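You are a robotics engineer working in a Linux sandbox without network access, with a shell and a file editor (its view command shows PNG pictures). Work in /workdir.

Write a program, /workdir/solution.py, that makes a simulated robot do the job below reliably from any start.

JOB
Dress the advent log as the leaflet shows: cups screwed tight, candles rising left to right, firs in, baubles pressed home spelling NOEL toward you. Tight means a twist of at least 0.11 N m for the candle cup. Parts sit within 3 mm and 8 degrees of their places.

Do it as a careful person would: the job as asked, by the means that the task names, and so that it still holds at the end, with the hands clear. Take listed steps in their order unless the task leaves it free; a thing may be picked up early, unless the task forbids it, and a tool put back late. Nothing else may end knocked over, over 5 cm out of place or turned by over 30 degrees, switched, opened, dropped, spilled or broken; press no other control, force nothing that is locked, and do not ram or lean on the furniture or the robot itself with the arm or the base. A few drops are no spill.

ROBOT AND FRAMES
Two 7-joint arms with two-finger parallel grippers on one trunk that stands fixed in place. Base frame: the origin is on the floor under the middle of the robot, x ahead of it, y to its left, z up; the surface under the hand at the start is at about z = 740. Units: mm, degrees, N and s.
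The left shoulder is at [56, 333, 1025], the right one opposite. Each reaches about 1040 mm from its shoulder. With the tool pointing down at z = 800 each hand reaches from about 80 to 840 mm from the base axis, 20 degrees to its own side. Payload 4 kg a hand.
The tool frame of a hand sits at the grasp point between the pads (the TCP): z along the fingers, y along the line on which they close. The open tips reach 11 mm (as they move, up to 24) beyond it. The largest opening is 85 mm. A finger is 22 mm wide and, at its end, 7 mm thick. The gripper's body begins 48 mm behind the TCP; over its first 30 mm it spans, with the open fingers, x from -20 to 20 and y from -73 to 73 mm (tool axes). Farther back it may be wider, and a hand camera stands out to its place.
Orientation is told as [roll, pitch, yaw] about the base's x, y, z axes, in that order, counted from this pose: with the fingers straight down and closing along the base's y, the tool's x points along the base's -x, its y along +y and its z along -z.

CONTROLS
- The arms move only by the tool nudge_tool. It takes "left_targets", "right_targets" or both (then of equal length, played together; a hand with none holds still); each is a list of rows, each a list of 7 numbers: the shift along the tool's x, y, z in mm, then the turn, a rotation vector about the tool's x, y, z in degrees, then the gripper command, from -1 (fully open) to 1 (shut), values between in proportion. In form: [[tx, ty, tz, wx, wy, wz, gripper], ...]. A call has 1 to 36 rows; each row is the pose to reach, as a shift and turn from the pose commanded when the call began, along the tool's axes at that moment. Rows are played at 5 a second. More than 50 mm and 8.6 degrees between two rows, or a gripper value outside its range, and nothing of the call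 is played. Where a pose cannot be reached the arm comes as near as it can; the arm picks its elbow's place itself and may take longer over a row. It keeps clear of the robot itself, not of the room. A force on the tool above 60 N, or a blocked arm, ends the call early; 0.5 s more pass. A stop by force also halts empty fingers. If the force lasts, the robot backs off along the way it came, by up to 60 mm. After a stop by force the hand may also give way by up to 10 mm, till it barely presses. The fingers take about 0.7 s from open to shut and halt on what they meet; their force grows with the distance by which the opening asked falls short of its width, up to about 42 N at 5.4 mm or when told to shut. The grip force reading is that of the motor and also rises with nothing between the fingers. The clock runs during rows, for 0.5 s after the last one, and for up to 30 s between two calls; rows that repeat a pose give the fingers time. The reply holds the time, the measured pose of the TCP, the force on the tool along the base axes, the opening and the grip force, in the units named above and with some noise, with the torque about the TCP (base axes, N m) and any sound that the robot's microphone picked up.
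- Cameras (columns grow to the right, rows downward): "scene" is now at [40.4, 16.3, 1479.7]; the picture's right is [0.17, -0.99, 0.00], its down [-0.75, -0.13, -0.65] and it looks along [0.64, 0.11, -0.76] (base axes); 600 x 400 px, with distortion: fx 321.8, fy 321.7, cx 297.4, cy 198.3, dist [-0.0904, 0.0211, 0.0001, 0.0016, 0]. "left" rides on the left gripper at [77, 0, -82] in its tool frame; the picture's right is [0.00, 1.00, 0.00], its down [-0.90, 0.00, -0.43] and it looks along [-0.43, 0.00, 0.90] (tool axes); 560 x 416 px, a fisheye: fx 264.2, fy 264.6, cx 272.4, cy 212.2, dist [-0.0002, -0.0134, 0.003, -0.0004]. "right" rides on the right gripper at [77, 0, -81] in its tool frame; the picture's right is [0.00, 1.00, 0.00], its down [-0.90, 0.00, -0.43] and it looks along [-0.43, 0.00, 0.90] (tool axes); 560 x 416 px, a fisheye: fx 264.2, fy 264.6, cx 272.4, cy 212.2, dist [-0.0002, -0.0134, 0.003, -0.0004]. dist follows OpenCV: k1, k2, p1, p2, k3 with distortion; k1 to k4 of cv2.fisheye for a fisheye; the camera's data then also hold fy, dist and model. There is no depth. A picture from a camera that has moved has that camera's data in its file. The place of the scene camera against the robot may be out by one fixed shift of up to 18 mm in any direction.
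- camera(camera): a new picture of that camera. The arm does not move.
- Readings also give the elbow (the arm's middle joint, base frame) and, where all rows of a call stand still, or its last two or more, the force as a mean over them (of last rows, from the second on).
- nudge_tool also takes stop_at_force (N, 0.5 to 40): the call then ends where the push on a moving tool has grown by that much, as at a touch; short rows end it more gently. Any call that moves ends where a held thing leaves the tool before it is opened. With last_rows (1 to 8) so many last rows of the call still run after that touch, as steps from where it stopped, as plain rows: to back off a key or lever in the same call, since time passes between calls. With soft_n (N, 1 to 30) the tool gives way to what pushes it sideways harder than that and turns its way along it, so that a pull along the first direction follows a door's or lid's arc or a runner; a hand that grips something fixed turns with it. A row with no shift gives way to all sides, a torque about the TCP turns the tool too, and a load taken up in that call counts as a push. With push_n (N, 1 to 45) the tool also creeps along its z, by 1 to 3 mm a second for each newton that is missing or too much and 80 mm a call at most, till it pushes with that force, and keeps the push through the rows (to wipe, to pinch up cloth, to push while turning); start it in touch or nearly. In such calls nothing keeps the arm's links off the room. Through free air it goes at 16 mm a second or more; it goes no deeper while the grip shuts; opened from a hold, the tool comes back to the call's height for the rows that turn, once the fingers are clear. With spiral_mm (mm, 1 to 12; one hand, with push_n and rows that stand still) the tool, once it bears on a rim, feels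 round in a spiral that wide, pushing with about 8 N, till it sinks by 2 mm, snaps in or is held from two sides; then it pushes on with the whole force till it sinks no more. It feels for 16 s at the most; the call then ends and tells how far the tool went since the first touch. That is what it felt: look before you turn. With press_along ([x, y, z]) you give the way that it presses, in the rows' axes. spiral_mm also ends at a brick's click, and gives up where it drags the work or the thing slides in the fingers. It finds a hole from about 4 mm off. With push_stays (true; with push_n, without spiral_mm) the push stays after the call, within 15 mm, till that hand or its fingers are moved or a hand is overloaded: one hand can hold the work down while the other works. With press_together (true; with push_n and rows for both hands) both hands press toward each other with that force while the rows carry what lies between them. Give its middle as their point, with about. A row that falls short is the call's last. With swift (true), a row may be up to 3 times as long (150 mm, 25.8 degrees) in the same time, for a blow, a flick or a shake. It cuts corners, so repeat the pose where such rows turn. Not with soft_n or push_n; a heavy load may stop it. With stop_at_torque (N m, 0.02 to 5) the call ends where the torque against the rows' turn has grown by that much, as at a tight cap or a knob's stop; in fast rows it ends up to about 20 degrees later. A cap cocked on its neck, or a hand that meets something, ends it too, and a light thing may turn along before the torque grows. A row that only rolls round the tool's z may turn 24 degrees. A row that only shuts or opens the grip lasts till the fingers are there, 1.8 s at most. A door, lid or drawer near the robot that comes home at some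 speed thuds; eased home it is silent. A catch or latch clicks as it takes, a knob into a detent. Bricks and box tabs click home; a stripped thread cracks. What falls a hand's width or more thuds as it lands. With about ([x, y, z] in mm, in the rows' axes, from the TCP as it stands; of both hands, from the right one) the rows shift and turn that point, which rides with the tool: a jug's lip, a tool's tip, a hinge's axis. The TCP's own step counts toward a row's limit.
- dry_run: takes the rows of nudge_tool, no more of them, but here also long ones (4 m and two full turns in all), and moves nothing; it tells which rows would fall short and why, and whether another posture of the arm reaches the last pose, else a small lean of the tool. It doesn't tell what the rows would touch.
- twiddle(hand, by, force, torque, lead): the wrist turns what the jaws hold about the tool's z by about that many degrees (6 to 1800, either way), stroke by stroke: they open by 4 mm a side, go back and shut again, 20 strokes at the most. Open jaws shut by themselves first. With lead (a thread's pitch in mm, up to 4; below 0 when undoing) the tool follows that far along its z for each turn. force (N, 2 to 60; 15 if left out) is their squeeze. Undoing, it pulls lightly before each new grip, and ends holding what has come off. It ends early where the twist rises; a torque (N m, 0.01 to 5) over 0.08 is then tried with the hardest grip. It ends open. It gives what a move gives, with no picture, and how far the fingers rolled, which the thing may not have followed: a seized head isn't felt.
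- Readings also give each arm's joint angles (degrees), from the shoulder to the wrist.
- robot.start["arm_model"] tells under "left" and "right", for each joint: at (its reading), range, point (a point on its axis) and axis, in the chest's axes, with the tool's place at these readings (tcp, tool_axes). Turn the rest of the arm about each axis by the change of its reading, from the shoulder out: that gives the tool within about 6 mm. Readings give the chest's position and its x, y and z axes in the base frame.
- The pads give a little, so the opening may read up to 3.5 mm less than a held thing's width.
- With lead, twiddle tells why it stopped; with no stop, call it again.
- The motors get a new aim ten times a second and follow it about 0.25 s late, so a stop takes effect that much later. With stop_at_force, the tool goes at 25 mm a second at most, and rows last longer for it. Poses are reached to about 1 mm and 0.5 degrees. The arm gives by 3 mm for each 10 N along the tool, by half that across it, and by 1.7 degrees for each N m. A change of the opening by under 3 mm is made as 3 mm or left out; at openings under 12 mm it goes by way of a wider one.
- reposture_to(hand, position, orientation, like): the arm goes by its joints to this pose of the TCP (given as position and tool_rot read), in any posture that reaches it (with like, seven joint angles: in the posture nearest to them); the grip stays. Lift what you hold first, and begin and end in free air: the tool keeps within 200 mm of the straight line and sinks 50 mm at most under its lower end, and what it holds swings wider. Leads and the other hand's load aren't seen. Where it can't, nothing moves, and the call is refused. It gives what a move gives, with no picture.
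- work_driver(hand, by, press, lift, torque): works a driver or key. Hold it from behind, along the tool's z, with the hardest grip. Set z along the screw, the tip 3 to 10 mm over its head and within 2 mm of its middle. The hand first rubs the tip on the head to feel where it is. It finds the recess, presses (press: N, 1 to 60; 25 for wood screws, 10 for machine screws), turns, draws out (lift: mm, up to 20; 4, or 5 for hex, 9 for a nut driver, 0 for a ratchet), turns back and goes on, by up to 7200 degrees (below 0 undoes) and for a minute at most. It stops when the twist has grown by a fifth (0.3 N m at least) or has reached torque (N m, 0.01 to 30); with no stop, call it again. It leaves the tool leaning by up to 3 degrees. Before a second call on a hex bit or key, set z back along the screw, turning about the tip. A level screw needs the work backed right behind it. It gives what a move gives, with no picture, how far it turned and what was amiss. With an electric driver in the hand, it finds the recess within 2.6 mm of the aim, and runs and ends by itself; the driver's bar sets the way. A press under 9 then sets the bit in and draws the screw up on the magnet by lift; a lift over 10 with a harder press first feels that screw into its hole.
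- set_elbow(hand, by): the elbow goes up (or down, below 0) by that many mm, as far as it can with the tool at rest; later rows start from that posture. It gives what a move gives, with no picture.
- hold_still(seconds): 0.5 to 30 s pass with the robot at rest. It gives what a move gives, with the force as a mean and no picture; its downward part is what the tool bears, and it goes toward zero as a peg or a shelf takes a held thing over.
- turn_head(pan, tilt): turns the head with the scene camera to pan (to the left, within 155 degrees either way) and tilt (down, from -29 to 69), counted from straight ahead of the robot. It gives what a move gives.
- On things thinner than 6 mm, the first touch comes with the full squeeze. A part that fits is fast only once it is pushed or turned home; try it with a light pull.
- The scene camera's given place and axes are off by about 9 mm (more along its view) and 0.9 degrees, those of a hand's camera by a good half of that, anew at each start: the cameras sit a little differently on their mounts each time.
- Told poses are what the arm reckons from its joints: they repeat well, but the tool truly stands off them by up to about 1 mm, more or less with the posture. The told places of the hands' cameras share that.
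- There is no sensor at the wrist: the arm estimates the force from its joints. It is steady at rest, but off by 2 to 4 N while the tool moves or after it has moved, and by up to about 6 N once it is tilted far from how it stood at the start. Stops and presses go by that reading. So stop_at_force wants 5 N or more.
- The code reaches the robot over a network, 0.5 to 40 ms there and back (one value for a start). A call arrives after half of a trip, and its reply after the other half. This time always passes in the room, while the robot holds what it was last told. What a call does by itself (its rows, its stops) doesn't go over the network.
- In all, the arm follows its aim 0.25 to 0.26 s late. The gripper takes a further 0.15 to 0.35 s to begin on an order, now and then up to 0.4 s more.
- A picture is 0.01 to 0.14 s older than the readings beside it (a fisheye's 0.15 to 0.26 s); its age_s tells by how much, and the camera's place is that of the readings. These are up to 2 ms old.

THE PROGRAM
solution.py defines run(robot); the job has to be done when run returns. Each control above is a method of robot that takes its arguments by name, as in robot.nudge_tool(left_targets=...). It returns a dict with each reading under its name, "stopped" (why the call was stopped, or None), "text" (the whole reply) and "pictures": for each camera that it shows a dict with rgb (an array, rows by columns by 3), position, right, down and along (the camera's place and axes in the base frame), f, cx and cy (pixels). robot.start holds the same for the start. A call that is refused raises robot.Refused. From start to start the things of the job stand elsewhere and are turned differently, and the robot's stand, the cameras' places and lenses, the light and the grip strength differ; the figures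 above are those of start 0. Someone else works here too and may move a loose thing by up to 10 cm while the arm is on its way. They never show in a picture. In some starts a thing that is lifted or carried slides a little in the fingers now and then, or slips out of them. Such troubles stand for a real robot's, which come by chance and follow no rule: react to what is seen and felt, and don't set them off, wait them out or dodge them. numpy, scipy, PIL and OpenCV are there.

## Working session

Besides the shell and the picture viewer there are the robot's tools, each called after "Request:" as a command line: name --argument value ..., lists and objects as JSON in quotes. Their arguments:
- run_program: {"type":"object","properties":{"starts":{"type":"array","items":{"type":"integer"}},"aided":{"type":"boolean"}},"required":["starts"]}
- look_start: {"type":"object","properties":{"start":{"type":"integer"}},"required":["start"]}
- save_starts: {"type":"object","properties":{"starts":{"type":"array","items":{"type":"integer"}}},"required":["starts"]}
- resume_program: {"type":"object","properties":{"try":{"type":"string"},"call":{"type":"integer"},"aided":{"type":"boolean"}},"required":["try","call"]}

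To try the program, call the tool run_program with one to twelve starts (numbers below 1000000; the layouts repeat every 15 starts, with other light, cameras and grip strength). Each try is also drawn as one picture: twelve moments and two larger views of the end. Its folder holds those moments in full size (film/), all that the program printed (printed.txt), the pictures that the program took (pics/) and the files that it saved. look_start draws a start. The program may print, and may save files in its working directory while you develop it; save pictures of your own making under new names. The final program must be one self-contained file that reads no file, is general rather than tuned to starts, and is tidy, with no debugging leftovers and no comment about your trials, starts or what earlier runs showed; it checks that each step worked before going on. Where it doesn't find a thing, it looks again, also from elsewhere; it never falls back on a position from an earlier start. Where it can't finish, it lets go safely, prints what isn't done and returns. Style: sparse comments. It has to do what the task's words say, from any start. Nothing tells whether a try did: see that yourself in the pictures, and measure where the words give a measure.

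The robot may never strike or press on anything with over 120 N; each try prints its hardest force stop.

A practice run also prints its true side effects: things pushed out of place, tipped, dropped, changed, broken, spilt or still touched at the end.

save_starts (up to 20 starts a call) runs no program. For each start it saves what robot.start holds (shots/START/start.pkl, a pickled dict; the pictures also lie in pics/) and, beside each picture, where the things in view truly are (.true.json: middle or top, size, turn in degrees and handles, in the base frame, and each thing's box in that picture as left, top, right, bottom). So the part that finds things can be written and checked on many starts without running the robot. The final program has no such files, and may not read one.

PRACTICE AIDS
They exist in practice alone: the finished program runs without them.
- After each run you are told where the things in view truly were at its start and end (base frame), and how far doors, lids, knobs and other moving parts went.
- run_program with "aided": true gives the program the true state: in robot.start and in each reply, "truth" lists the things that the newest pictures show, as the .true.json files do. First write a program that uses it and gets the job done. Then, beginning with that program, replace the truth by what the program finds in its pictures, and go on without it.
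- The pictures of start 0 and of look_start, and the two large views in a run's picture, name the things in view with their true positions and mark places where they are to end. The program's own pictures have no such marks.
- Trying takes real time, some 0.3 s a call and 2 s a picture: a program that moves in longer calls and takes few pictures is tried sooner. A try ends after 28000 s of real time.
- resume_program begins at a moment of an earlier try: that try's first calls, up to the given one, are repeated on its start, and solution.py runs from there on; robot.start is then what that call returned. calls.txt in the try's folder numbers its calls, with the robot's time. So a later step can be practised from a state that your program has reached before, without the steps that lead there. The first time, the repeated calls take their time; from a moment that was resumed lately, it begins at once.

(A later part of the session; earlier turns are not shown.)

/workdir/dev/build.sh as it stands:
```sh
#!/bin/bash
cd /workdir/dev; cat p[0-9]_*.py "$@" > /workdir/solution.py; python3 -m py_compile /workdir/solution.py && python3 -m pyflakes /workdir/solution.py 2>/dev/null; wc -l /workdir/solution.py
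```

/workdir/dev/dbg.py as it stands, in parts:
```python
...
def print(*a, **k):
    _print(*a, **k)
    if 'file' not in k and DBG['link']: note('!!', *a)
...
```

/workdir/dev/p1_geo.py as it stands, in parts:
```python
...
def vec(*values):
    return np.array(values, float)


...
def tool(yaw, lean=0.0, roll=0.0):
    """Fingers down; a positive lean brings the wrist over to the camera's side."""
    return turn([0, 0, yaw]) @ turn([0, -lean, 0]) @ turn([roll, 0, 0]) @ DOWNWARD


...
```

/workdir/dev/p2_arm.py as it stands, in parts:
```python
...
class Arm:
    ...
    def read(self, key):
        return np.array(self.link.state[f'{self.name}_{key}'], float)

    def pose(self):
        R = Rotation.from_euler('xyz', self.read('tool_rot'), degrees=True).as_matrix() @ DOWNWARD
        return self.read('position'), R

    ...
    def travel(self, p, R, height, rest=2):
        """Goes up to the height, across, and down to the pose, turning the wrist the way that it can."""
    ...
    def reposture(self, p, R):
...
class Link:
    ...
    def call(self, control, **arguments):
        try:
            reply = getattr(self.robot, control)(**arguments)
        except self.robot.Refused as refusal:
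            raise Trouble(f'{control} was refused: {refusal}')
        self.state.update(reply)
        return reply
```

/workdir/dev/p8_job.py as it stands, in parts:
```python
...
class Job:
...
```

Request:
run_program --starts '[45,46,47,48,49,50,52,53]' --aided true

```text
start 45: the program ran to its end; ended at 1990 s after 840 calls; force stops 0; side effects: none; picture: runs/015_start45/film.png
truly, at the start (base frame, mm): birch log middle [650.0, 55.0, 768.0], turned -123.0 degrees; advent candle middle [719.0, -250.0, 775.0], turned -90.0 degrees; advent candle middle [783.0, -186.0, 783.0], turned -90.0 degrees; advent candle middle [719.0, -186.0, 790.0], turned -90.0 degrees; advent candle middle [783.0, -250.0, 798.0], turned -90.0 degrees; flat fir middle [768.0, 393.0, 794.0], turned -88.0 degrees; flat fir middle [771.0, 313.0, 794.0], turned -88.0 degrees; candle cup middle [557.0, -175.0, 754.0], turned -95.0 degrees; letter bauble middle [688.0, 316.0, 779.0], turned -88.0 degrees; candle cup middle [437.0, -261.0, 754.0], turned 57.0 degrees; letter bauble middle [482.0, 368.0, 757.0], turned -128.0 degrees; candle cup middle [630.0, -174.0, 754.0], turned -52.0 degrees; letter bauble middle [642.0, 470.0, 757.0], turned 6.0 degrees; candle cup middle [647.0, -247.0, 754.0], turned 112.0 degrees; letter bauble middle [412.0, 253.0, 757.0], turned 101.0 degrees; pick rack middle [687.0, 351.0, 750.0], turned -88.0 degrees
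truly, at the end (base frame, mm): birch log middle [493.0, 56.0, 768.0], turned -89.0 degrees; advent candle middle [363.0, -262.0, 771.0], turned -140.0 degrees; advent candle middle [783.0, -186.0, 783.0], turned -90.0 degrees; advent candle middle [440.0, -275.0, 786.0], turned -90.0 degrees; advent candle middle [524.0, -43.0, 853.0], turned -92.0 degrees; flat fir middle [766.0, 393.0, 794.0], turned -88.0 degrees; flat fir middle [770.0, 313.0, 794.0], turned -88.0 degrees; candle cup middle [524.0, -43.0, 799.0], turned -98.0 degrees; letter bauble middle [462.0, 154.0, 805.0], turned -88.0 degrees; candle cup middle [522.0, 155.0, 799.0], turned 59.0 degrees; letter bauble middle [463.0, 88.0, 805.0], turned -87.0 degrees; candle cup middle [630.0, -174.0, 754.0], turned -52.0 degrees; letter bauble middle [463.0, 22.0, 805.0], turned -86.0 degrees; candle cup middle [647.0, -247.0, 754.0], turned 112.0 degrees; letter bauble middle [464.0, -44.0, 805.0], turned -87.0 degrees
cup 2: reposture_to was refused: it found no way there; nothing moved
cup 2: reposture_to was refused: it found no way there; nothing moved
cup 2: reposture_to was refused: it found no way there; nothing moved
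cup 2: reposture_to was refused: it found no way there; nothing moved
cup 2: reposture_to was refused: it found no way there; nothing moved
cup 3: reposture_to was refused: it found no way there; nothing moved
cup 3: reposture_to was refused: it found no way there; nothing moved
cup 3: reposture_to was refused: it found no way there; nothing moved
cup 3: reposture_to was refused: it found no way there; nothing moved
cup 3: reposture_to was refused: it found no way there; nothing moved
candle 3: reposture_to was refused: it found no way there; nothing moved
candle 3: the candle is not in sight
candle 3: the candle is not in sight
candle 3: the candle is not in sight
candle 3: the candle is not in sight
candle 2: reposture_to was refused: it found no way there; nothing moved
candle 2: reposture_to was refused: it found no way there; nothing moved
candle 2: reposture_to was refused: it found no way there; nothing moved
candle 2: reposture_to was refused: it found no way there; nothing moved
candle 2: reposture_to was refused: it found no way there; nothing moved
candle 1: reposture_to was refused: it found no way there; nothing moved
candle 1: the candle is not in sight
candle 1: the candle is not in sight
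candle 1: the candle is not in sight
candle 1: the candle is not in sight
fir 2: reposture_to was refused: it found no way there; nothing moved
fir 2: reposture_to was refused: it found no way there; nothing moved
fir 2: reposture_to was refused: it found no way there; nothing moved
fir 2: reposture_to was refused: it found no way there; nothing moved
fir 2: reposture_to was refused: it found no way there; nothing moved
fir 1: reposture_to was refused: it found no way there; nothing moved
fir 1: reposture_to was refused: it found no way there; nothing moved
fir 1: reposture_to was refused: it found no way there; nothing moved
fir 1: reposture_to was refused: it found no way there; nothing moved
fir 1: reposture_to was refused: it found no way there; nothing moved

start 46: the program ran to its end; ended at 1805 s after 768 calls; force stops 0; side effects: none; picture: runs/015_start46/film.png
truly, at the start (base frame, mm): birch log middle [716.0, -80.0, 768.0], turned -92.0 degrees; advent candle middle [710.0, -416.0, 775.0], turned -82.0 degrees; advent candle middle [764.0, -344.0, 783.0], turned -82.0 degrees; advent candle middle [701.0, -353.0, 790.0], turned -82.0 degrees; advent candle middle [773.0, -407.0, 798.0], turned -82.0 degrees; flat fir middle [765.0, 281.0, 794.0], turned -89.0 degrees; flat fir middle [767.0, 201.0, 794.0], turned -89.0 degrees; candle cup middle [493.0, -261.0, 754.0], turned 17.0 degrees; letter bauble middle [685.0, 204.0, 779.0], turned -89.0 degrees; candle cup middle [531.0, -410.0, 754.0], turned -36.0 degrees; letter bauble middle [399.0, 130.0, 757.0], turned -76.0 degrees; candle cup middle [581.0, -208.0, 754.0], turned 107.0 degrees; letter bauble middle [618.0, 319.0, 765.0], turned 132.0 degrees; candle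 cup middle [627.0, -311.0, 754.0], turned -89.0 degrees; letter bauble middle [513.0, 71.0, 757.0], turned -101.0 degrees; pick rack middle [684.0, 239.0, 750.0], turned -89.0 degrees
truly, at the end (base frame, mm): birch log middle [492.0, -60.0, 768.0], turned -92.0 degrees; advent candle middle [354.0, -318.0, 771.0], turned -156.0 degrees; advent candle middle [423.0, -335.0, 779.0], turned -119.0 degrees; advent candle middle [520.0, -94.0, 845.0], turned -93.0 degrees; advent candle middle [518.0, -160.0, 853.0], turned -95.0 degrees; flat fir middle [487.0, -212.0, 819.0], turned 88.0 degrees; flat fir middle [497.0, 92.0, 819.0], turned -92.0 degrees; candle cup middle [521.0, -94.0, 799.0], turned 18.0 degrees; letter bauble middle [465.0, 40.0, 805.0], turned -92.0 degrees; candle cup middle [518.0, -160.0, 799.0], turned -35.0 degrees; letter bauble middle [463.0, -26.0, 805.0], turned -93.0 degrees; candle cup middle [525.0, 38.0, 799.0], turned 107.0 degrees; letter bauble middle [461.0, -92.0, 805.0], turned -92.0 degrees; candle cup middle [627.0, -311.0, 754.0], turned -89.0 degrees; letter bauble middle [458.0, -158.0, 805.0], turned -94.0 degrees; tree topper middle [555.0, 620.0, 781.0], turned -90.0 degrees
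cup 2: reposture_to was refused: it found no way there; nothing moved
cup 2: reposture_to was refused: it found no way there; nothing moved
cup 2: reposture_to was refused: it found no way there; nothing moved
cup 2: reposture_to was refused: it found no way there; nothing moved
cup 2: reposture_to was refused: it found no way there; nothing moved
candle 2: reposture_to was refused: it found no way there; nothing moved
candle 2: the candle is not in sight
candle 2: the candle is not in sight
candle 2: the candle is not in sight
candle 2: the candle is not in sight
candle 1: reposture_to was refused: it found no way there; nothing moved
candle 1: the candle is not in sight
candle 1: the candle is not in sight
candle 1: the candle is not in sight
candle 1: the candle is not in sight
fir 1: the fir cannot be gripped where it is
fir 1: the fir cannot be gripped where it is

start 47: the program ran to its end; ended at 1707 s after 747 calls; force stops 0; side effects: none; picture: runs/015_start47/film.png
truly, at the start (base frame, mm): birch log middle [629.0, 50.0, 768.0], turned 51.0 degrees; advent candle middle [723.0, -271.0, 775.0], turned -87.0 degrees; advent candle middle [784.0, -204.0, 783.0], turned -87.0 degrees; advent candle middle [720.0, -207.0, 790.0], turned -87.0 degrees; advent candle middle [787.0, -267.0, 798.0], turned -87.0 degrees; flat fir middle [747.0, 355.0, 794.0], turned -90.0 degrees; flat fir middle [747.0, 275.0, 794.0], turned -90.0 degrees; candle cup middle [530.0, -226.0, 754.0], turned 62.0 degrees; letter bauble middle [665.0, 280.0, 779.0], turned -90.0 degrees; candle cup middle [473.0, -297.0, 754.0], turned -106.0 degrees; letter bauble middle [497.0, 313.0, 757.0], turned 74.0 degrees; candle cup middle [593.0, -173.0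, 754.0], turned -77.0 degrees; letter bauble middle [715.0, 424.0, 757.0], turned 0.0 degrees; candle cup middle [652.0, -236.0, 754.0], turned -84.0 degrees; letter bauble middle [590.0, 280.0, 779.0], turned -90.0 degrees; pick rack middle [665.0, 315.0, 750.0], turned -90.0 degrees
truly, at the end (base frame, mm): birch log middle [483.0, 19.0, 768.0], turned -90.0 degrees; advent candle middle [506.0, -303.0, 771.0], turned -87.0 degrees; advent candle middle [353.0, -303.0, 779.0], turned -150.0 degrees; advent candle middle [428.0, -320.0, 786.0], turned -110.0 degrees; advent candle middle [512.0, -80.0, 853.0], turned -88.0 degrees; flat fir middle [483.0, -133.0, 819.0], turned 90.0 degrees; flat fir middle [484.0, 171.0, 819.0], turned -90.0 degrees; candle cup middle [513.0, -80.0, 799.0], turned 61.0 degrees; letter bauble middle [453.0, 118.0, 805.0], turned -88.0 degrees; candle cup middle [513.0, 118.0, 799.0], turned -104.0 degrees; letter bauble middle [453.0, 52.0, 805.0], turned -88.0 degrees; candle cup middle [593.0, -173.0, 754.0], turned -77.0 degrees; letter bauble middle [453.0, -14.0, 805.0], turned -87.0 degrees; candle cup middle [652.0, -236.0, 754.0], turned -84.0 degrees; letter bauble middle [453.0, -80.0, 805.0], turned -89.0 degrees
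cup 2: reposture_to was refused: it found no way there; nothing moved
cup 2: reposture_to was refused: it found no way there; nothing moved
cup 2: reposture_to was refused: it found no way there; nothing moved
cup 2: reposture_to was refused: it found no way there; nothing moved
cup 2: reposture_to was refused: it found no way there; nothing moved
cup 3: reposture_to was refused: it found no way there; nothing moved
cup 3: reposture_to was refused: it found no way there; nothing moved
cup 3: reposture_to was refused: it found no way there; nothing moved
cup 3: reposture_to was refused: it found no way there; nothing moved
cup 3: reposture_to was refused: it found no way there; nothing moved
candle 3: reposture_to was refused: it found no way there; nothing moved
candle 3: the candle is not in sight
candle 3: the candle is not in sight
candle 3: the candle is not in sight
candle 3: the candle is not in sight
candle 2: reposture_to was refused: it found no way there; nothing moved
candle 2: the candle is not in sight
candle 2: the candle is not in sight
candle 2: the candle is not in sight
candle 2: the candle is not in sight
candle 1: reposture_to was refused: it found no way there; nothing moved
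candle 1: the candle is not in sight
candle 1: the candle is not in sight
candle 1: the candle is not in sight
candle 1: the candle is not in sight

start 48: the program ran to its end; ended at 1716 s after 646 calls; force stops 0; side effects: none; picture: runs/015_start48/film.png
truly, at the start (base frame, mm): birch log middle [710.0, 21.0, 768.0], turned -86.0 degrees; advent candle middle [698.0, -290.0, 775.0], turned -86.0 degrees; advent candle middle [758.0, -222.0, 783.0], turned -86.0 degrees; advent candle middle [694.0, -226.0, 790.0], turned -86.0 degrees; advent candle middle [762.0, -286.0, 798.0], turned -86.0 degrees; flat fir middle [793.0, 375.0, 794.0], turned -92.0 degrees; flat fir middle [791.0, 295.0, 794.0], turned -92.0 degrees; candle cup middle [461.0, -236.0, 754.0], turned 152.0 degrees; letter bauble middle [709.0, 302.0, 779.0], turned -92.0 degrees; candle cup middle [410.0, -315.0, 754.0], turned -84.0 degrees; letter bauble middle [484.0, 372.0, 757.0], turned -179.0 degrees; candle cup middle [491.0, -165.0, 754.0], turned 142.0 degrees; letter bauble middle [711.0, 372.0, 779.0], turned -92.0 degrees; candle cup middle [603.0, -202.0, 754.0], turned -171.0 degrees; letter bauble middle [544.0, 93.0, 757.0], turned 129.0 degrees; candle rack middle [728.0, -256.0, 748.0], turned -86.0 degrees
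truly, at the end (base frame, mm): birch log middle [483.0, 42.0, 768.0], turned -90.0 degrees; advent candle middle [512.0, 142.0, 830.0], turned -87.0 degrees; advent candle middle [512.0, 76.0, 838.0], turned -84.0 degrees; advent candle middle [432.0, -324.0, 786.0], turned -96.0 degrees; advent candle middle [762.0, -286.0, 798.0], turned -86.0 degrees; flat fir middle [793.0, 375.0, 794.0], turned -92.0 degrees; flat fir middle [791.0, 295.0, 794.0], turned -92.0 degrees; candle cup middle [513.0, 76.0, 799.0], turned 153.0 degrees; letter bauble middle [452.0, 141.0, 805.0], turned -89.0 degrees; candle cup middle [512.0, 142.0, 799.0], turned -84.0 degrees; letter bauble middle [453.0, 75.0, 805.0], turned -87.0 degrees; candle cup middle [513.0, 10.0, 799.0], turned 142.0 degrees; letter bauble middle [453.0, 9.0, 805.0], turned -87.0 degrees; candle cup middle [514.0, -56.0, 799.0], turned -167.0 degrees; letter bauble middle [454.0, -57.0, 805.0], turned -88.0 degrees
candle 4: reposture_to was refused: it found no way there; nothing moved
candle 4: reposture_to was refused: it found no way there; nothing moved
candle 4: reposture_to was refused: it found no way there; nothing moved
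candle 4: reposture_to was refused: it found no way there; nothing moved
candle 4: reposture_to was refused: it found no way there; nothing moved
candle 3: reposture_to was refused: it found no way there; nothing moved
candle 3: the candle is not in sight
candle 3: the candle is not in sight
candle 3: the candle is not in sight
candle 3: the candle is not in sight
fir 2: the fir cannot be gripped where it is
fir 2: the fir cannot be gripped where it is
fir 2: the fir cannot be gripped where it is
fir 2: the fir cannot be gripped where it is
fir 2: the fir cannot be gripped where it is
fir 1: the fir cannot be gripped where it is
fir 1: the fir cannot be gripped where it is
fir 1: the fir cannot be gripped where it is
fir 1: the fir cannot be gripped where it is
fir 1: the fir cannot be gripped where it is

start 49: the program ran to its end; ended at 1667 s after 682 calls; force stops 0; side effects: none; picture: runs/015_start49/film.png
truly, at the start (base frame, mm): birch log middle [697.0, -65.0, 768.0], turned -104.0 degrees; advent candle middle [751.0, -373.0, 775.0], turned -117.0 degrees; advent candle middle [837.0, -346.0, 783.0], turned -117.0 degrees; advent candle middle [780.0, -316.0, 790.0], turned -117.0 degrees; advent candle middle [808.0, -403.0, 798.0], turned -117.0 degrees; flat fir middle [747.0, 255.0, 794.0], turned -90.0 degrees; flat fir middle [747.0, 175.0, 794.0], turned -90.0 degrees; candle cup middle [539.0, -174.0, 754.0], turned 180.0 degrees; letter bauble middle [665.0, 180.0, 779.0], turned -90.0 degrees; candle cup middle [546.0, -433.0, 754.0], turned -32.0 degrees; letter bauble middle [489.0, 329.0, 757.0], turned 75.0 degrees; candle cup middle [613.0, -365.0, 754.0], turned -116.0 degrees; letter bauble middle [665.0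, 250.0, 779.0], turned -90.0 degrees; candle cup middle [605.0, -307.0, 754.0], turned -107.0 degrees; letter bauble middle [379.0, 156.0, 757.0], turned 100.0 degrees; pick rack middle [665.0, 215.0, 750.0], turned -90.0 degrees
truly, at the end (base frame, mm): birch log middle [494.0, -77.0, 768.0], turned -92.0 degrees; advent candle middle [527.0, 21.0, 830.0], turned -92.0 degrees; advent candle middle [525.0, -45.0, 838.0], turned -92.0 degrees; advent candle middle [523.0, -111.0, 845.0], turned -90.0 degrees; advent candle middle [521.0, -177.0, 853.0], turned -92.0 degrees; flat fir middle [490.0, -229.0, 819.0], turned 88.0 degrees; flat fir middle [499.0, 75.0, 819.0], turned -92.0 degrees; candle cup middle [527.0, 21.0, 799.0], turned -179.0 degrees; letter bauble middle [467.0, 23.0, 805.0], turned -92.0 degrees; candle cup middle [525.0, -45.0, 799.0], turned -30.0 degrees; letter bauble middle [465.0, -43.0, 806.0], turned -92.0 degrees; candle cup middle [521.0, -177.0, 799.0], turned -114.0 degrees; letter bauble middle [463.0, -109.0, 805.0], turned -89.0 degrees; candle cup middle [523.0, -111.0, 799.0], turned -95.0 degrees; letter bauble middle [461.0, -175.0, 805.0], turned -91.0 degrees; tree topper middle [555.0, 620.0, 781.0], turned -90.0 degrees
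cup 4: reposture_to was refused: it found no way there; nothing moved
cup 4: reposture_to was refused: it found no way there; nothing moved
bauble N: reposture_to was refused: it found no way there; nothing moved

start 50: the program ran to its end; ended at 1873 s after 773 calls; force stops 0; side effects: none; picture: runs/015_start50/film.png
truly, at the start (base frame, mm): birch log middle [702.0, -83.0, 768.0], turned 104.0 degrees; advent candle middle [707.0, -401.0, 775.0], turned -80.0 degrees; advent candle middle [759.0, -327.0, 783.0], turned -80.0 degrees; advent candle middle [696.0, -338.0, 790.0], turned -80.0 degrees; advent candle middle [770.0, -390.0, 798.0], turned -80.0 degrees; flat fir middle [752.0, 251.0, 794.0], turned -91.0 degrees; flat fir middle [751.0, 171.0, 794.0], turned -91.0 degrees; candle cup middle [551.0, -186.0, 754.0], turned 163.0 degrees; letter bauble middle [669.0, 177.0, 779.0], turned -91.0 degrees; candle cup middle [422.0, -327.0, 754.0], turned 60.0 degrees; letter bauble middle [472.0, 312.0, 757.0], turned 94.0 degrees; candle cup middle [545.0, -293.0, 754.0], turned -106.0 degrees; letter bauble middle [626.0, 303.0, 763.0], turned 125.0 degrees; candle cup middle [606.0, -353.0, 754.0], turned -103.0 degrees; letter bauble middle [485.0, 131.0, 757.0], turned 108.0 degrees; pick rack middle [669.0, 212.0, 750.0], turned -91.0 degrees
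truly, at the end (base frame, mm): birch log middle [481.0, -77.0, 768.0], turned -91.0 degrees; advent candle middle [512.0, 22.0, 830.0], turned -91.0 degrees; advent candle middle [511.0, -45.0, 838.0], turned -89.0 degrees; advent candle middle [510.0, -110.0, 845.0], turned -91.0 degrees; advent candle middle [509.0, -176.0, 853.0], turned -92.0 degrees; flat fir middle [478.0, -229.0, 819.0], turned 89.0 degrees; flat fir middle [483.0, 75.0, 819.0], turned -91.0 degrees; candle cup middle [512.0, 21.0, 799.0], turned 166.0 degrees; letter bauble middle [452.0, 22.0, 805.0], turned -90.0 degrees; candle cup middle [510.0, -111.0, 799.0], turned 59.0 degrees; letter bauble middle [451.0, -44.0, 805.0], turned -87.0 degrees; candle cup middle [511.0, -45.0, 799.0], turned -104.0 degrees; letter bauble middle [450.0, -110.0, 805.0], turned -90.0 degrees; candle cup middle [509.0, -176.0, 799.0], turned -102.0 degrees; letter bauble middle [449.0, -176.0, 805.0], turned -89.0 degrees; tree topper middle [555.0, 620.0, 781.0], turned -90.0 degrees
cup 2: the right arm was stopped: stopped in row 1 (right hand): the held thing left the tool; the commanded pose is now the measured one
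cup 2: the cup is no longer where it was seen
fir 2: a fir is not in sight
bauble L: the bauble did not come up: stopped in row 3 (left hand): the held thing left the tool; the commanded pose is now the measured one

start 52: the program ran to its end; ended at 2108 s after 913 calls; force stops 0; side effects: none; picture: runs/015_start52/film.png
truly, at the start (base frame, mm): birch log middle [680.0, 49.0, 768.0], turned -90.0 degrees; advent candle middle [752.0, -278.0, 775.0], turned -87.0 degrees; advent candle middle [813.0, -211.0, 783.0], turned -87.0 degrees; advent candle middle [749.0, -214.0, 790.0], turned -87.0 degrees; advent candle middle [816.0, -275.0, 798.0], turned -87.0 degrees; flat fir middle [758.0, 397.0, 794.0], turned -106.0 degrees; flat fir middle [737.0, 320.0, 794.0], turned -106.0 degrees; candle cup middle [537.0, -16.0, 754.0], turned -169.0 degrees; letter bauble middle [590.0, 151.0, 757.0], turned 81.0 degrees; candle cup middle [482.0, -165.0, 754.0], turned -101.0 degrees; letter bauble middle [414.0, 254.0, 757.0], turned -37.0 degrees; candle cup middle [586.0, -156.0, 754.0], turned -141.0 degrees; letter bauble middle [678.0, 414.0, 779.0], turned -106.0 degrees; candle cup middle [594.0, -220.0, 754.0], turned -1.0 degrees; letter bauble middle [491.0, 215.0, 757.0], turned -95.0 degrees; pick rack middle [669.0, 380.0, 750.0], turned -106.0 degrees
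truly, at the end (base frame, mm): birch log middle [491.0, 62.0, 768.0], turned -90.0 degrees; advent candle middle [752.0, -278.0, 775.0], turned -87.0 degrees; advent candle middle [521.0, 95.0, 838.0], turned -87.0 degrees; advent candle middle [520.0, 29.0, 845.0], turned -91.0 degrees; advent candle middle [816.0, -275.0, 798.0], turned -87.0 degrees; flat fir middle [492.0, 214.0, 819.0], turned -90.0 degrees; flat fir middle [490.0, -90.0, 819.0], turned 90.0 degrees; candle cup middle [521.0, 95.0, 799.0], turned -166.0 degrees; letter bauble middle [462.0, 161.0, 805.0], turned -90.0 degrees; candle cup middle [521.0, 29.0, 799.0], turned -98.0 degrees; letter bauble middle [461.0, 95.0, 805.0], turned -87.0 degrees; candle cup middle [522.0, 161.0, 799.0], turned -140.0 degrees; letter bauble middle [461.0, 29.0, 805.0], turned -89.0 degrees; candle cup middle [520.0, -37.0, 799.0], turned 1.0 degrees; letter bauble middle [460.0, -37.0, 805.0], turned -91.0 degrees
candle 4: reposture_to was refused: it found no way there; nothing moved
candle 4: reposture_to was refused: it found no way there; nothing moved
candle 4: reposture_to was refused: it found no way there; nothing moved
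candle 4: reposture_to was refused: it found no way there; nothing moved
candle 4: reposture_to was refused: it found no way there; nothing moved
candle 1: reposture_to was refused: it found no way there; nothing moved
candle 1: reposture_to was refused: it found no way there; nothing moved
candle 1: reposture_to was refused: it found no way there; nothing moved
candle 1: reposture_to was refused: it found no way there; nothing moved
candle 1: reposture_to was refused: it found no way there; nothing moved
bauble O: the left fingers closed to 39 mm instead of 45 mm
bauble O: the left fingers closed to 40 mm instead of 45 mm
bauble O: the left fingers closed to 40 mm instead of 45 mm
bauble O: reposture_to was refused: it found no way there; nothing moved

start 53: the program ran to its end; ended at 2199 s after 1060 calls; force stops 0; side effects: none; picture: runs/015_start53/film.png
truly, at the start (base frame, mm): birch log middle [671.0, 33.0, 768.0], turned -84.0 degrees; advent candle middle [741.0, -320.0, 775.0], turned -91.0 degrees; advent candle middle [806.0, -258.0, 783.0], turned -91.0 degrees; advent candle middle [742.0, -256.0, 790.0], turned -91.0 degrees; advent candle middle [805.0, -322.0, 798.0], turned -91.0 degrees; flat fir middle [779.0, 352.0, 794.0], turned -87.0 degrees; flat fir middle [783.0, 272.0, 794.0], turned -87.0 degrees; candle cup middle [421.0, -37.0, 754.0], turned -57.0 degrees; letter bauble middle [701.0, 273.0, 779.0], turned -87.0 degrees; candle cup middle [403.0, -183.0, 754.0], turned 148.0 degrees; letter bauble middle [483.0, 351.0, 757.0], turned -136.0 degrees; candle cup middle [507.0, -103.0, 754.0], turned -90.0 degrees; letter bauble middle [698.0, 343.0, 779.0], turned -87.0 degrees; candle cup middle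 [472.0, -246.0, 754.0], turned -178.0 degrees; letter bauble middle [517.0, 156.0, 757.0], turned -13.0 degrees; pick rack middle [699.0, 308.0, 750.0], turned -87.0 degrees
truly, at the end (base frame, mm): birch log middle [490.0, 8.0, 768.0], turned -89.0 degrees; advent candle middle [519.0, 108.0, 830.0], turned -88.0 degrees; advent candle middle [473.0, 64.0, 796.0], turned -102.0 degrees; advent candle middle [429.0, -327.0, 786.0], turned -121.0 degrees; advent candle middle [521.0, -90.0, 853.0], turned -89.0 degrees; flat fir middle [519.0, -152.0, 787.0], turned -129.0 degrees; flat fir middle [778.0, 273.0, 794.0], turned -86.0 degrees; candle cup middle [517.0, -320.0, 754.0], turned -57.0 degrees; letter bauble middle [459.0, 107.0, 805.0], turned -87.0 degrees; candle cup middle [521.0, -90.0, 799.0], turned 137.0 degrees; letter bauble middle [483.0, 342.0, 757.0], turned -1.0 degrees; candle cup middle [519.0, 108.0, 799.0], turned -49.0 degrees; letter bauble middle [460.0, -25.0, 805.0], turned -87.0 degrees; candle cup middle [472.0, -246.0, 754.0], turned -178.0 degrees; letter bauble middle [461.0, -91.0, 805.0], turned -87.0 degrees
cup 2: reposture_to was refused: it found no way there; nothing moved
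cup 2: reposture_to was refused: it found no way there; nothing moved
cup 2: reposture_to was refused: it found no way there; nothing moved
cup 2: reposture_to was refused: it found no way there; nothing moved
cup 2: reposture_to was refused: it found no way there; nothing moved
cup 3: reposture_to was refused: it found no way there; nothing moved
cup 3: reposture_to was refused: it found no way there; nothing moved
cup 3: reposture_to was refused: it found no way there; nothing moved
cup 3: reposture_to was refused: it found no way there; nothing moved
cup 3: reposture_to was refused: it found no way there; nothing moved
candle 3: reposture_to was refused: it found no way there; nothing moved
candle 3: the candle is not in sight
candle 3: the candle is not in sight
candle 3: the candle is not in sight
candle 3: the candle is not in sight
fir 2: the left arm was stopped: stopped in row 6 (left hand): the held thing left the tool; the commanded pose is now the measured one
fir 2: a fir is not in sight
fir 2: a fir is not in sight
fir 2: a fir is not in sight
fir 2: a fir is not in sight
fir 1: a fir is not in sight
fir 1: a fir is not in sight
fir 1: a fir is not in sight
fir 1: a fir is not in sight
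fir 1: a fir is not in sight
bauble O: the bauble cannot be brought to its place
bauble O: the left hand met something on its way down
bauble O: reposture_to was refused: it found no way there; nothing moved
bauble O: reposture_to was refused: it found no way there; nothing moved
bauble O: the bauble does not go in
```

```bash
cd /workdir/runs && grep -n '!!' 015_start45/notes.txt | head -3; python3 - <<'EOF'
import re
for run in ('015_start45','015_start48','015_start52'):
    n=[int(re.match(r'\[(\d+)',l)[1]) for l in open(run+'/notes.txt') if '!!' in l and 'repos' in l][0]
    L=[l for l in open(run+'/joints.txt') if n-14<=int(l.split()[0])<=n and 'nudge' in l]
    print(run)
    for l in L[:14]:
        a=re.findall(r'\[(.*?)\]',l); f=lambda s:' '.join(str(int(float(x))) for x in s.split())
        print(l.split()[0],f(a[3]),'|',f(a[4]))
EOF
```

```text
22:[132 368s] !! cup 2: reposture_to was refused: it found no way there; nothing moved
25:[152 410s] !! cup 2: reposture_to was refused: it found no way there; nothing moved
28:[172 451s] !! cup 2: reposture_to was refused: it found no way there; nothing moved
015_start45
120 472 -270 950 | 128 -34 98 114 43 55 -40
121 556 -175 830 | 159 -71 97 90 70 83 84
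123 557 -176 803 | 159 -73 99 91 73 81 84
124 558 -176 768 | 159 -76 101 92 76 79 82
125 558 -176 768 | 159 -76 101 92 76 78 81
126 557 -175 767 | 159 -76 101 92 76 78 82
127 557 -175 767 | 159 -76 102 92 76 79 81
128 557 -175 767 | 159 -76 102 92 76 79 81
129 556 -176 793 | 159 -74 100 91 74 80 82
130 540 -48 862 | 176 -73 90 79 74 93 75
131 540 -49 909 | 175 -66 94 77 66 92 78
015_start48
195 514 -56 815 | -135 -47 -151 86 -26 54 142
198 514 -57 814 | -119 -61 -113 85 -58 73 42
199 514 -57 864 | -118 -57 -110 82 -54 78 40
200 388 -340 1061 | -119 -40 -51 117 -54 93 -61
201 371 -381 1090 | -127 -37 -47 115 -52 99 -76
204 574 -323 994 | -135 -36 -105 96 -47 62 45
205 747 -274 912 | -158 -55 -139 52 -26 69 152
207 761 -285 901 | -175 -47 -175 66 -2 47 175
208 762 -285 961 | -175 -44 -174 60 -3 56 176
015_start52
275 520 -37 815 | -135 -48 -154 83 -24 55 138
278 520 -37 814 | -118 -62 -113 82 -58 74 38
279 520 -37 864 | -117 -59 -110 79 -55 79 36
280 387 -336 1062 | -117 -40 -50 117 -53 93 -62
281 368 -380 1090 | -126 -36 -47 115 -52 98 -76
284 600 -317 994 | -138 -38 -107 91 -48 64 42
285 798 -263 912 | -163 -64 -138 30 -29 80 145
287 813 -273 901 | -175 -54 -175 50 -3 55 175
288 812 -272 961 | -175 -52 -174 43 -4 64 175
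```

```bash
cd /workdir/runs && python3 - <<'EOF'
import re
for run,lo,hi in (('015_start45',1,120),('015_start48',1,200)):
    L=[l for l in open(run+'/joints.txt') if lo<=int(l.split()[0])<=hi and 'camera' not in l]
    print(run); last=None;k=0
    for l in L:
        a=re.findall(r'\[(.*?)\]',l); f=lambda s:' '.join(str(int(float(x))) for x in s.split())
        q=[float(x) for x in a[4].split()]
        if last is None or max(abs(q[i]-last[i]) for i in (0,2,6))>22:
            print(l.split()[0],l.split()[1][:3],f(a[3]),'|',f(a[4])); last=q; k+=1
            if abs(q[0])>110 or k>30: break
EOF
```

```text
015_start45
1 nud 452 -85 1102 | 20 22 -19 70 7 89 142
4 nud 412 -230 1096 | 15 -2 1 100 -2 69 1
5 nud 372 -374 1091 | -15 -14 9 116 -19 61 -119
21 nud 466 -181 1026 | 13 5 -8 109 2 45 -12
22 nud 562 18 962 | 19 40 -36 74 35 62 118
27 nud 626 78 893 | 38 63 -19 33 32 86 74
31 nud 479 -157 988 | 34 8 6 118 16 29 -26
32 nud 375 -370 1086 | 2 -16 20 118 -14 57 -126
59 nud 560 -127 926 | 19 36 -9 79 10 64 -27
60 nud 624 -42 871 | 23 61 -19 41 20 88 21
73 nud 423 -264 1010 | 16 -1 7 117 -1 46 -81
74 nud 370 -380 1090 | -4 -16 18 117 -16 59 -129
86 nud 502 74 841 | 40 50 -5 68 5 62 -159
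88 nud 478 64 897 | 23 49 -44 73 37 70 -17
89 nud 458 57 940 | 15 54 -70 75 55 84 95
91 nud 495 40 851 | 16 57 -53 74 45 71 27
93 nud 411 -240 1010 | -16 -2 -26 118 -6 45 -80
94 nud 370 -380 1089 | -40 -14 -7 116 -26 63 -116
97 nud 406 -315 949 | -14 5 -13 123 -6 41 14
98 nud 436 -260 829 | -16 34 -38 115 32 41 108
105 nud 522 155 854 | 36 63 -33 43 30 79 92
113 twi 522 155 813 | 55 62 24 48 -22 72 -156
114 twi 522 156 812 | 49 62 8 47 -7 72 -77
117 nud 372 -381 1090 | 35 -23 42 117 2 57 -150
120 nud 472 -270 950 | 128 -34 98 114 43 55 -40
015_start48
1 nud 497 -220 1033 | -23 32 -62 82 29 82 140
4 nud 435 -298 1062 | -30 2 -32 104 -4 62 15
5 nud 373 -376 1089 | -58 -14 -21 115 -30 66 -104
22 nud 495 -194 1027 | -24 13 -50 105 17 47 -25
23 nud 621 -8 963 | 6 54 -66 65 60 78 109
28 nud 683 42 892 | 28 69 -50 29 62 89 68
32 nud 507 -176 991 | -19 17 -53 113 42 37 -52
33 nud 369 -380 1090 | -67 -16 -26 116 -33 68 -107
52 nud 435 -263 950 | -33 14 -48 117 12 42 -13
53 nud 490 -166 830 | -15 54 -64 100 55 62 83
64 nud 426 -351 965 | -52 10 -48 118 0 42 -10
65 nud 370 -381 1090 | -78 -17 -33 116 -36 71 -102
74 nud 610 -184 951 | -20 47 -62 79 40 66 -35
75 nud 736 -82 872 | 10 76 -66 18 56 94 67
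81 nud 580 -56 812 | -5 68 -69 76 59 69 28
88 nud 416 -280 1018 | -75 -4 -69 117 -20 50 -64
89 nud 371 -380 1090 | -89 -19 -40 115 -39 75 -99
101 nud 493 62 842 | -112 -62 -115 71 -55 79 -120
```

```bash
cd /workdir/dev && cat > e8.py <<'EOF'

def run(robot):
    job=Job(robot); h=job.right; L=job.link
    def rec(tag):
        print(tag,'%.1f'%L.state['time'],h.pose()[0].round(1),h.read('joint angles').round(),h.read('elbow').round())
    rec('start')
    r=L.call('set_elbow',hand='right',by=100); rec('elbow'); print(r['text'][:200])
    h.aim=h.pose()
    h.reposture(*h.aim); rec('repost')
    for k in range(2):
        h.travel(vec(450,100,950),tool(-30),950); rec('work')
        if k==0:
            r=L.call('set_elbow',hand='right',by=100); rec('elbow')
        h.travel(vec(370,-380,1090),tool(22,27),950); rec('park')
    h.reposture(*h.aim); rec('repost')
    h.travel(vec(700,-280,950),tool(0,22),950); rec('rack')
    r=L.call('set_elbow',hand='right',by=100); rec('elbow')
EOF
./build.sh e8.py
```

```text
1848 /workdir/solution.py
```

Request:
resume_program --try "015_start48" --call 65

```text
start 48: the program ran to its end; ended at 220 s after 16 calls; force stops 0; side effects: none; picture: runs/016_start48/film.png
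truly, at the start (base frame, mm): birch log middle [710.0, 21.0, 768.0], turned -86.0 degrees; advent candle middle [698.0, -290.0, 775.0], turned -86.0 degrees; advent candle middle [758.0, -222.0, 783.0], turned -86.0 degrees; advent candle middle [694.0, -226.0, 790.0], turned -86.0 degrees; advent candle middle [762.0, -286.0, 798.0], turned -86.0 degrees; flat fir middle [793.0, 375.0, 794.0], turned -92.0 degrees; flat fir middle [791.0, 295.0, 794.0], turned -92.0 degrees; candle cup middle [461.0, -236.0, 754.0], turned 152.0 degrees; letter bauble middle [709.0, 302.0, 779.0], turned -92.0 degrees; candle cup middle [410.0, -315.0, 754.0], turned -84.0 degrees; letter bauble middle [484.0, 372.0, 757.0], turned -179.0 degrees; candle cup middle [491.0, -165.0, 754.0], turned 142.0 degrees; letter bauble middle [711.0, 372.0, 779.0], turned -92.0 degrees; candle cup middle [603.0, -202.0, 754.0], turned -171.0 degrees; letter bauble middle [544.0, 93.0, 757.0], turned 129.0 degrees; candle rack middle [728.0, -256.0, 748.0], turned -86.0 degrees
truly, at the end (base frame, mm): birch log middle [710.0, 21.0, 768.0], turned -86.0 degrees; advent candle middle [698.0, -290.0, 775.0], turned -86.0 degrees; advent candle middle [758.0, -222.0, 783.0], turned -86.0 degrees; advent candle middle [694.0, -226.0, 790.0], turned -86.0 degrees; advent candle middle [762.0, -286.0, 798.0], turned -86.0 degrees; flat fir middle [793.0, 375.0, 794.0], turned -92.0 degrees; flat fir middle [791.0, 295.0, 794.0], turned -92.0 degrees; candle cup middle [461.0, -236.0, 754.0], turned 152.0 degrees; letter bauble middle [709.0, 302.0, 779.0], turned -92.0 degrees; candle cup middle [410.0, -315.0, 754.0], turned -84.0 degrees; letter bauble middle [484.0, 372.0, 757.0], turned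 -179.0 degrees; candle cup middle [493.0, -315.0, 754.0], turned 141.0 degrees; letter bauble middle [711.0, 372.0, 779.0], turned -92.0 degrees; candle cup middle [603.0, -202.0, 754.0], turned -171.0 degrees; letter bauble middle [416.0, 315.0, 757.0], turned -89.0 degrees; candle rack middle [728.0, -256.0, 748.0], turned -86.0 degrees
start 161.6 [ 369.5 -380.7 1089.6] [ -78.  -17.  -33.  116.  -36.   71. -102.] [  28. -208. 1426.]
elbow 163.1 [ 369.4 -380.6 1089.3] [ -60.  -15.  -22.  116.  -32.   67. -109.] [ 1.000e+00 -2.380e+02  1.431e+03]
time: 163.1
left_position: [369.7, 379.9, 1089.8]
left_tool_rot: [0.2, -26.9, -22.6]
left_wrist_force: [-0.3, 2.1, -0.6]
left_ft_torque: [-0.17, 0.04, -0.21]
left_finger_gap: 85.2
left_grasp_force: 0.
repost 165.1 [ 369.4 -380.2 1089.2] [ -30.  -14.    0.  117.  -24.   62. -119.] [ -30. -284. 1433.]
work 174.5 [451.2  99.  950.2] [ 25.  51. -53.  63.  39.  83.  79.] [ 356. -199. 1294.]
elbow 176.6 [451.2  99.1 950.5] [ 40.  42. -15.  63.  10.  76.  96.] [ 279. -153. 1337.]
park 186.1 [ 369.9 -379.8 1090.5] [  13.  -18.   30.  117.   -9.   58. -138.] [ -63. -365. 1426.]
work 195.6 [450.4  99.7 950.1] [ 41.  42. -14.  64.  10.  75.  96.] [ 275. -150. 1338.]
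park 205.1 [ 369.5 -380.3 1089.8] [  15.  -18.   31.  117.   -9.   58. -138.] [ -63. -369. 1425.]
repost 207.8 [ 370.2 -379.7 1090.3] [ -30.  -14.    0.  116.  -24.   62. -120.] [ -30. -286. 1434.]
rack 218.6 [ 699.6 -280.6  950. ] [-15.  40. -37.  79.  37.  49. 149.] [ 318. -408. 1348.]
elbow 220.0 [ 700.  -280.3  950.1] [ -6.  37. -20.  80.  21.  45. 160.] [ 308. -363. 1363.]
```

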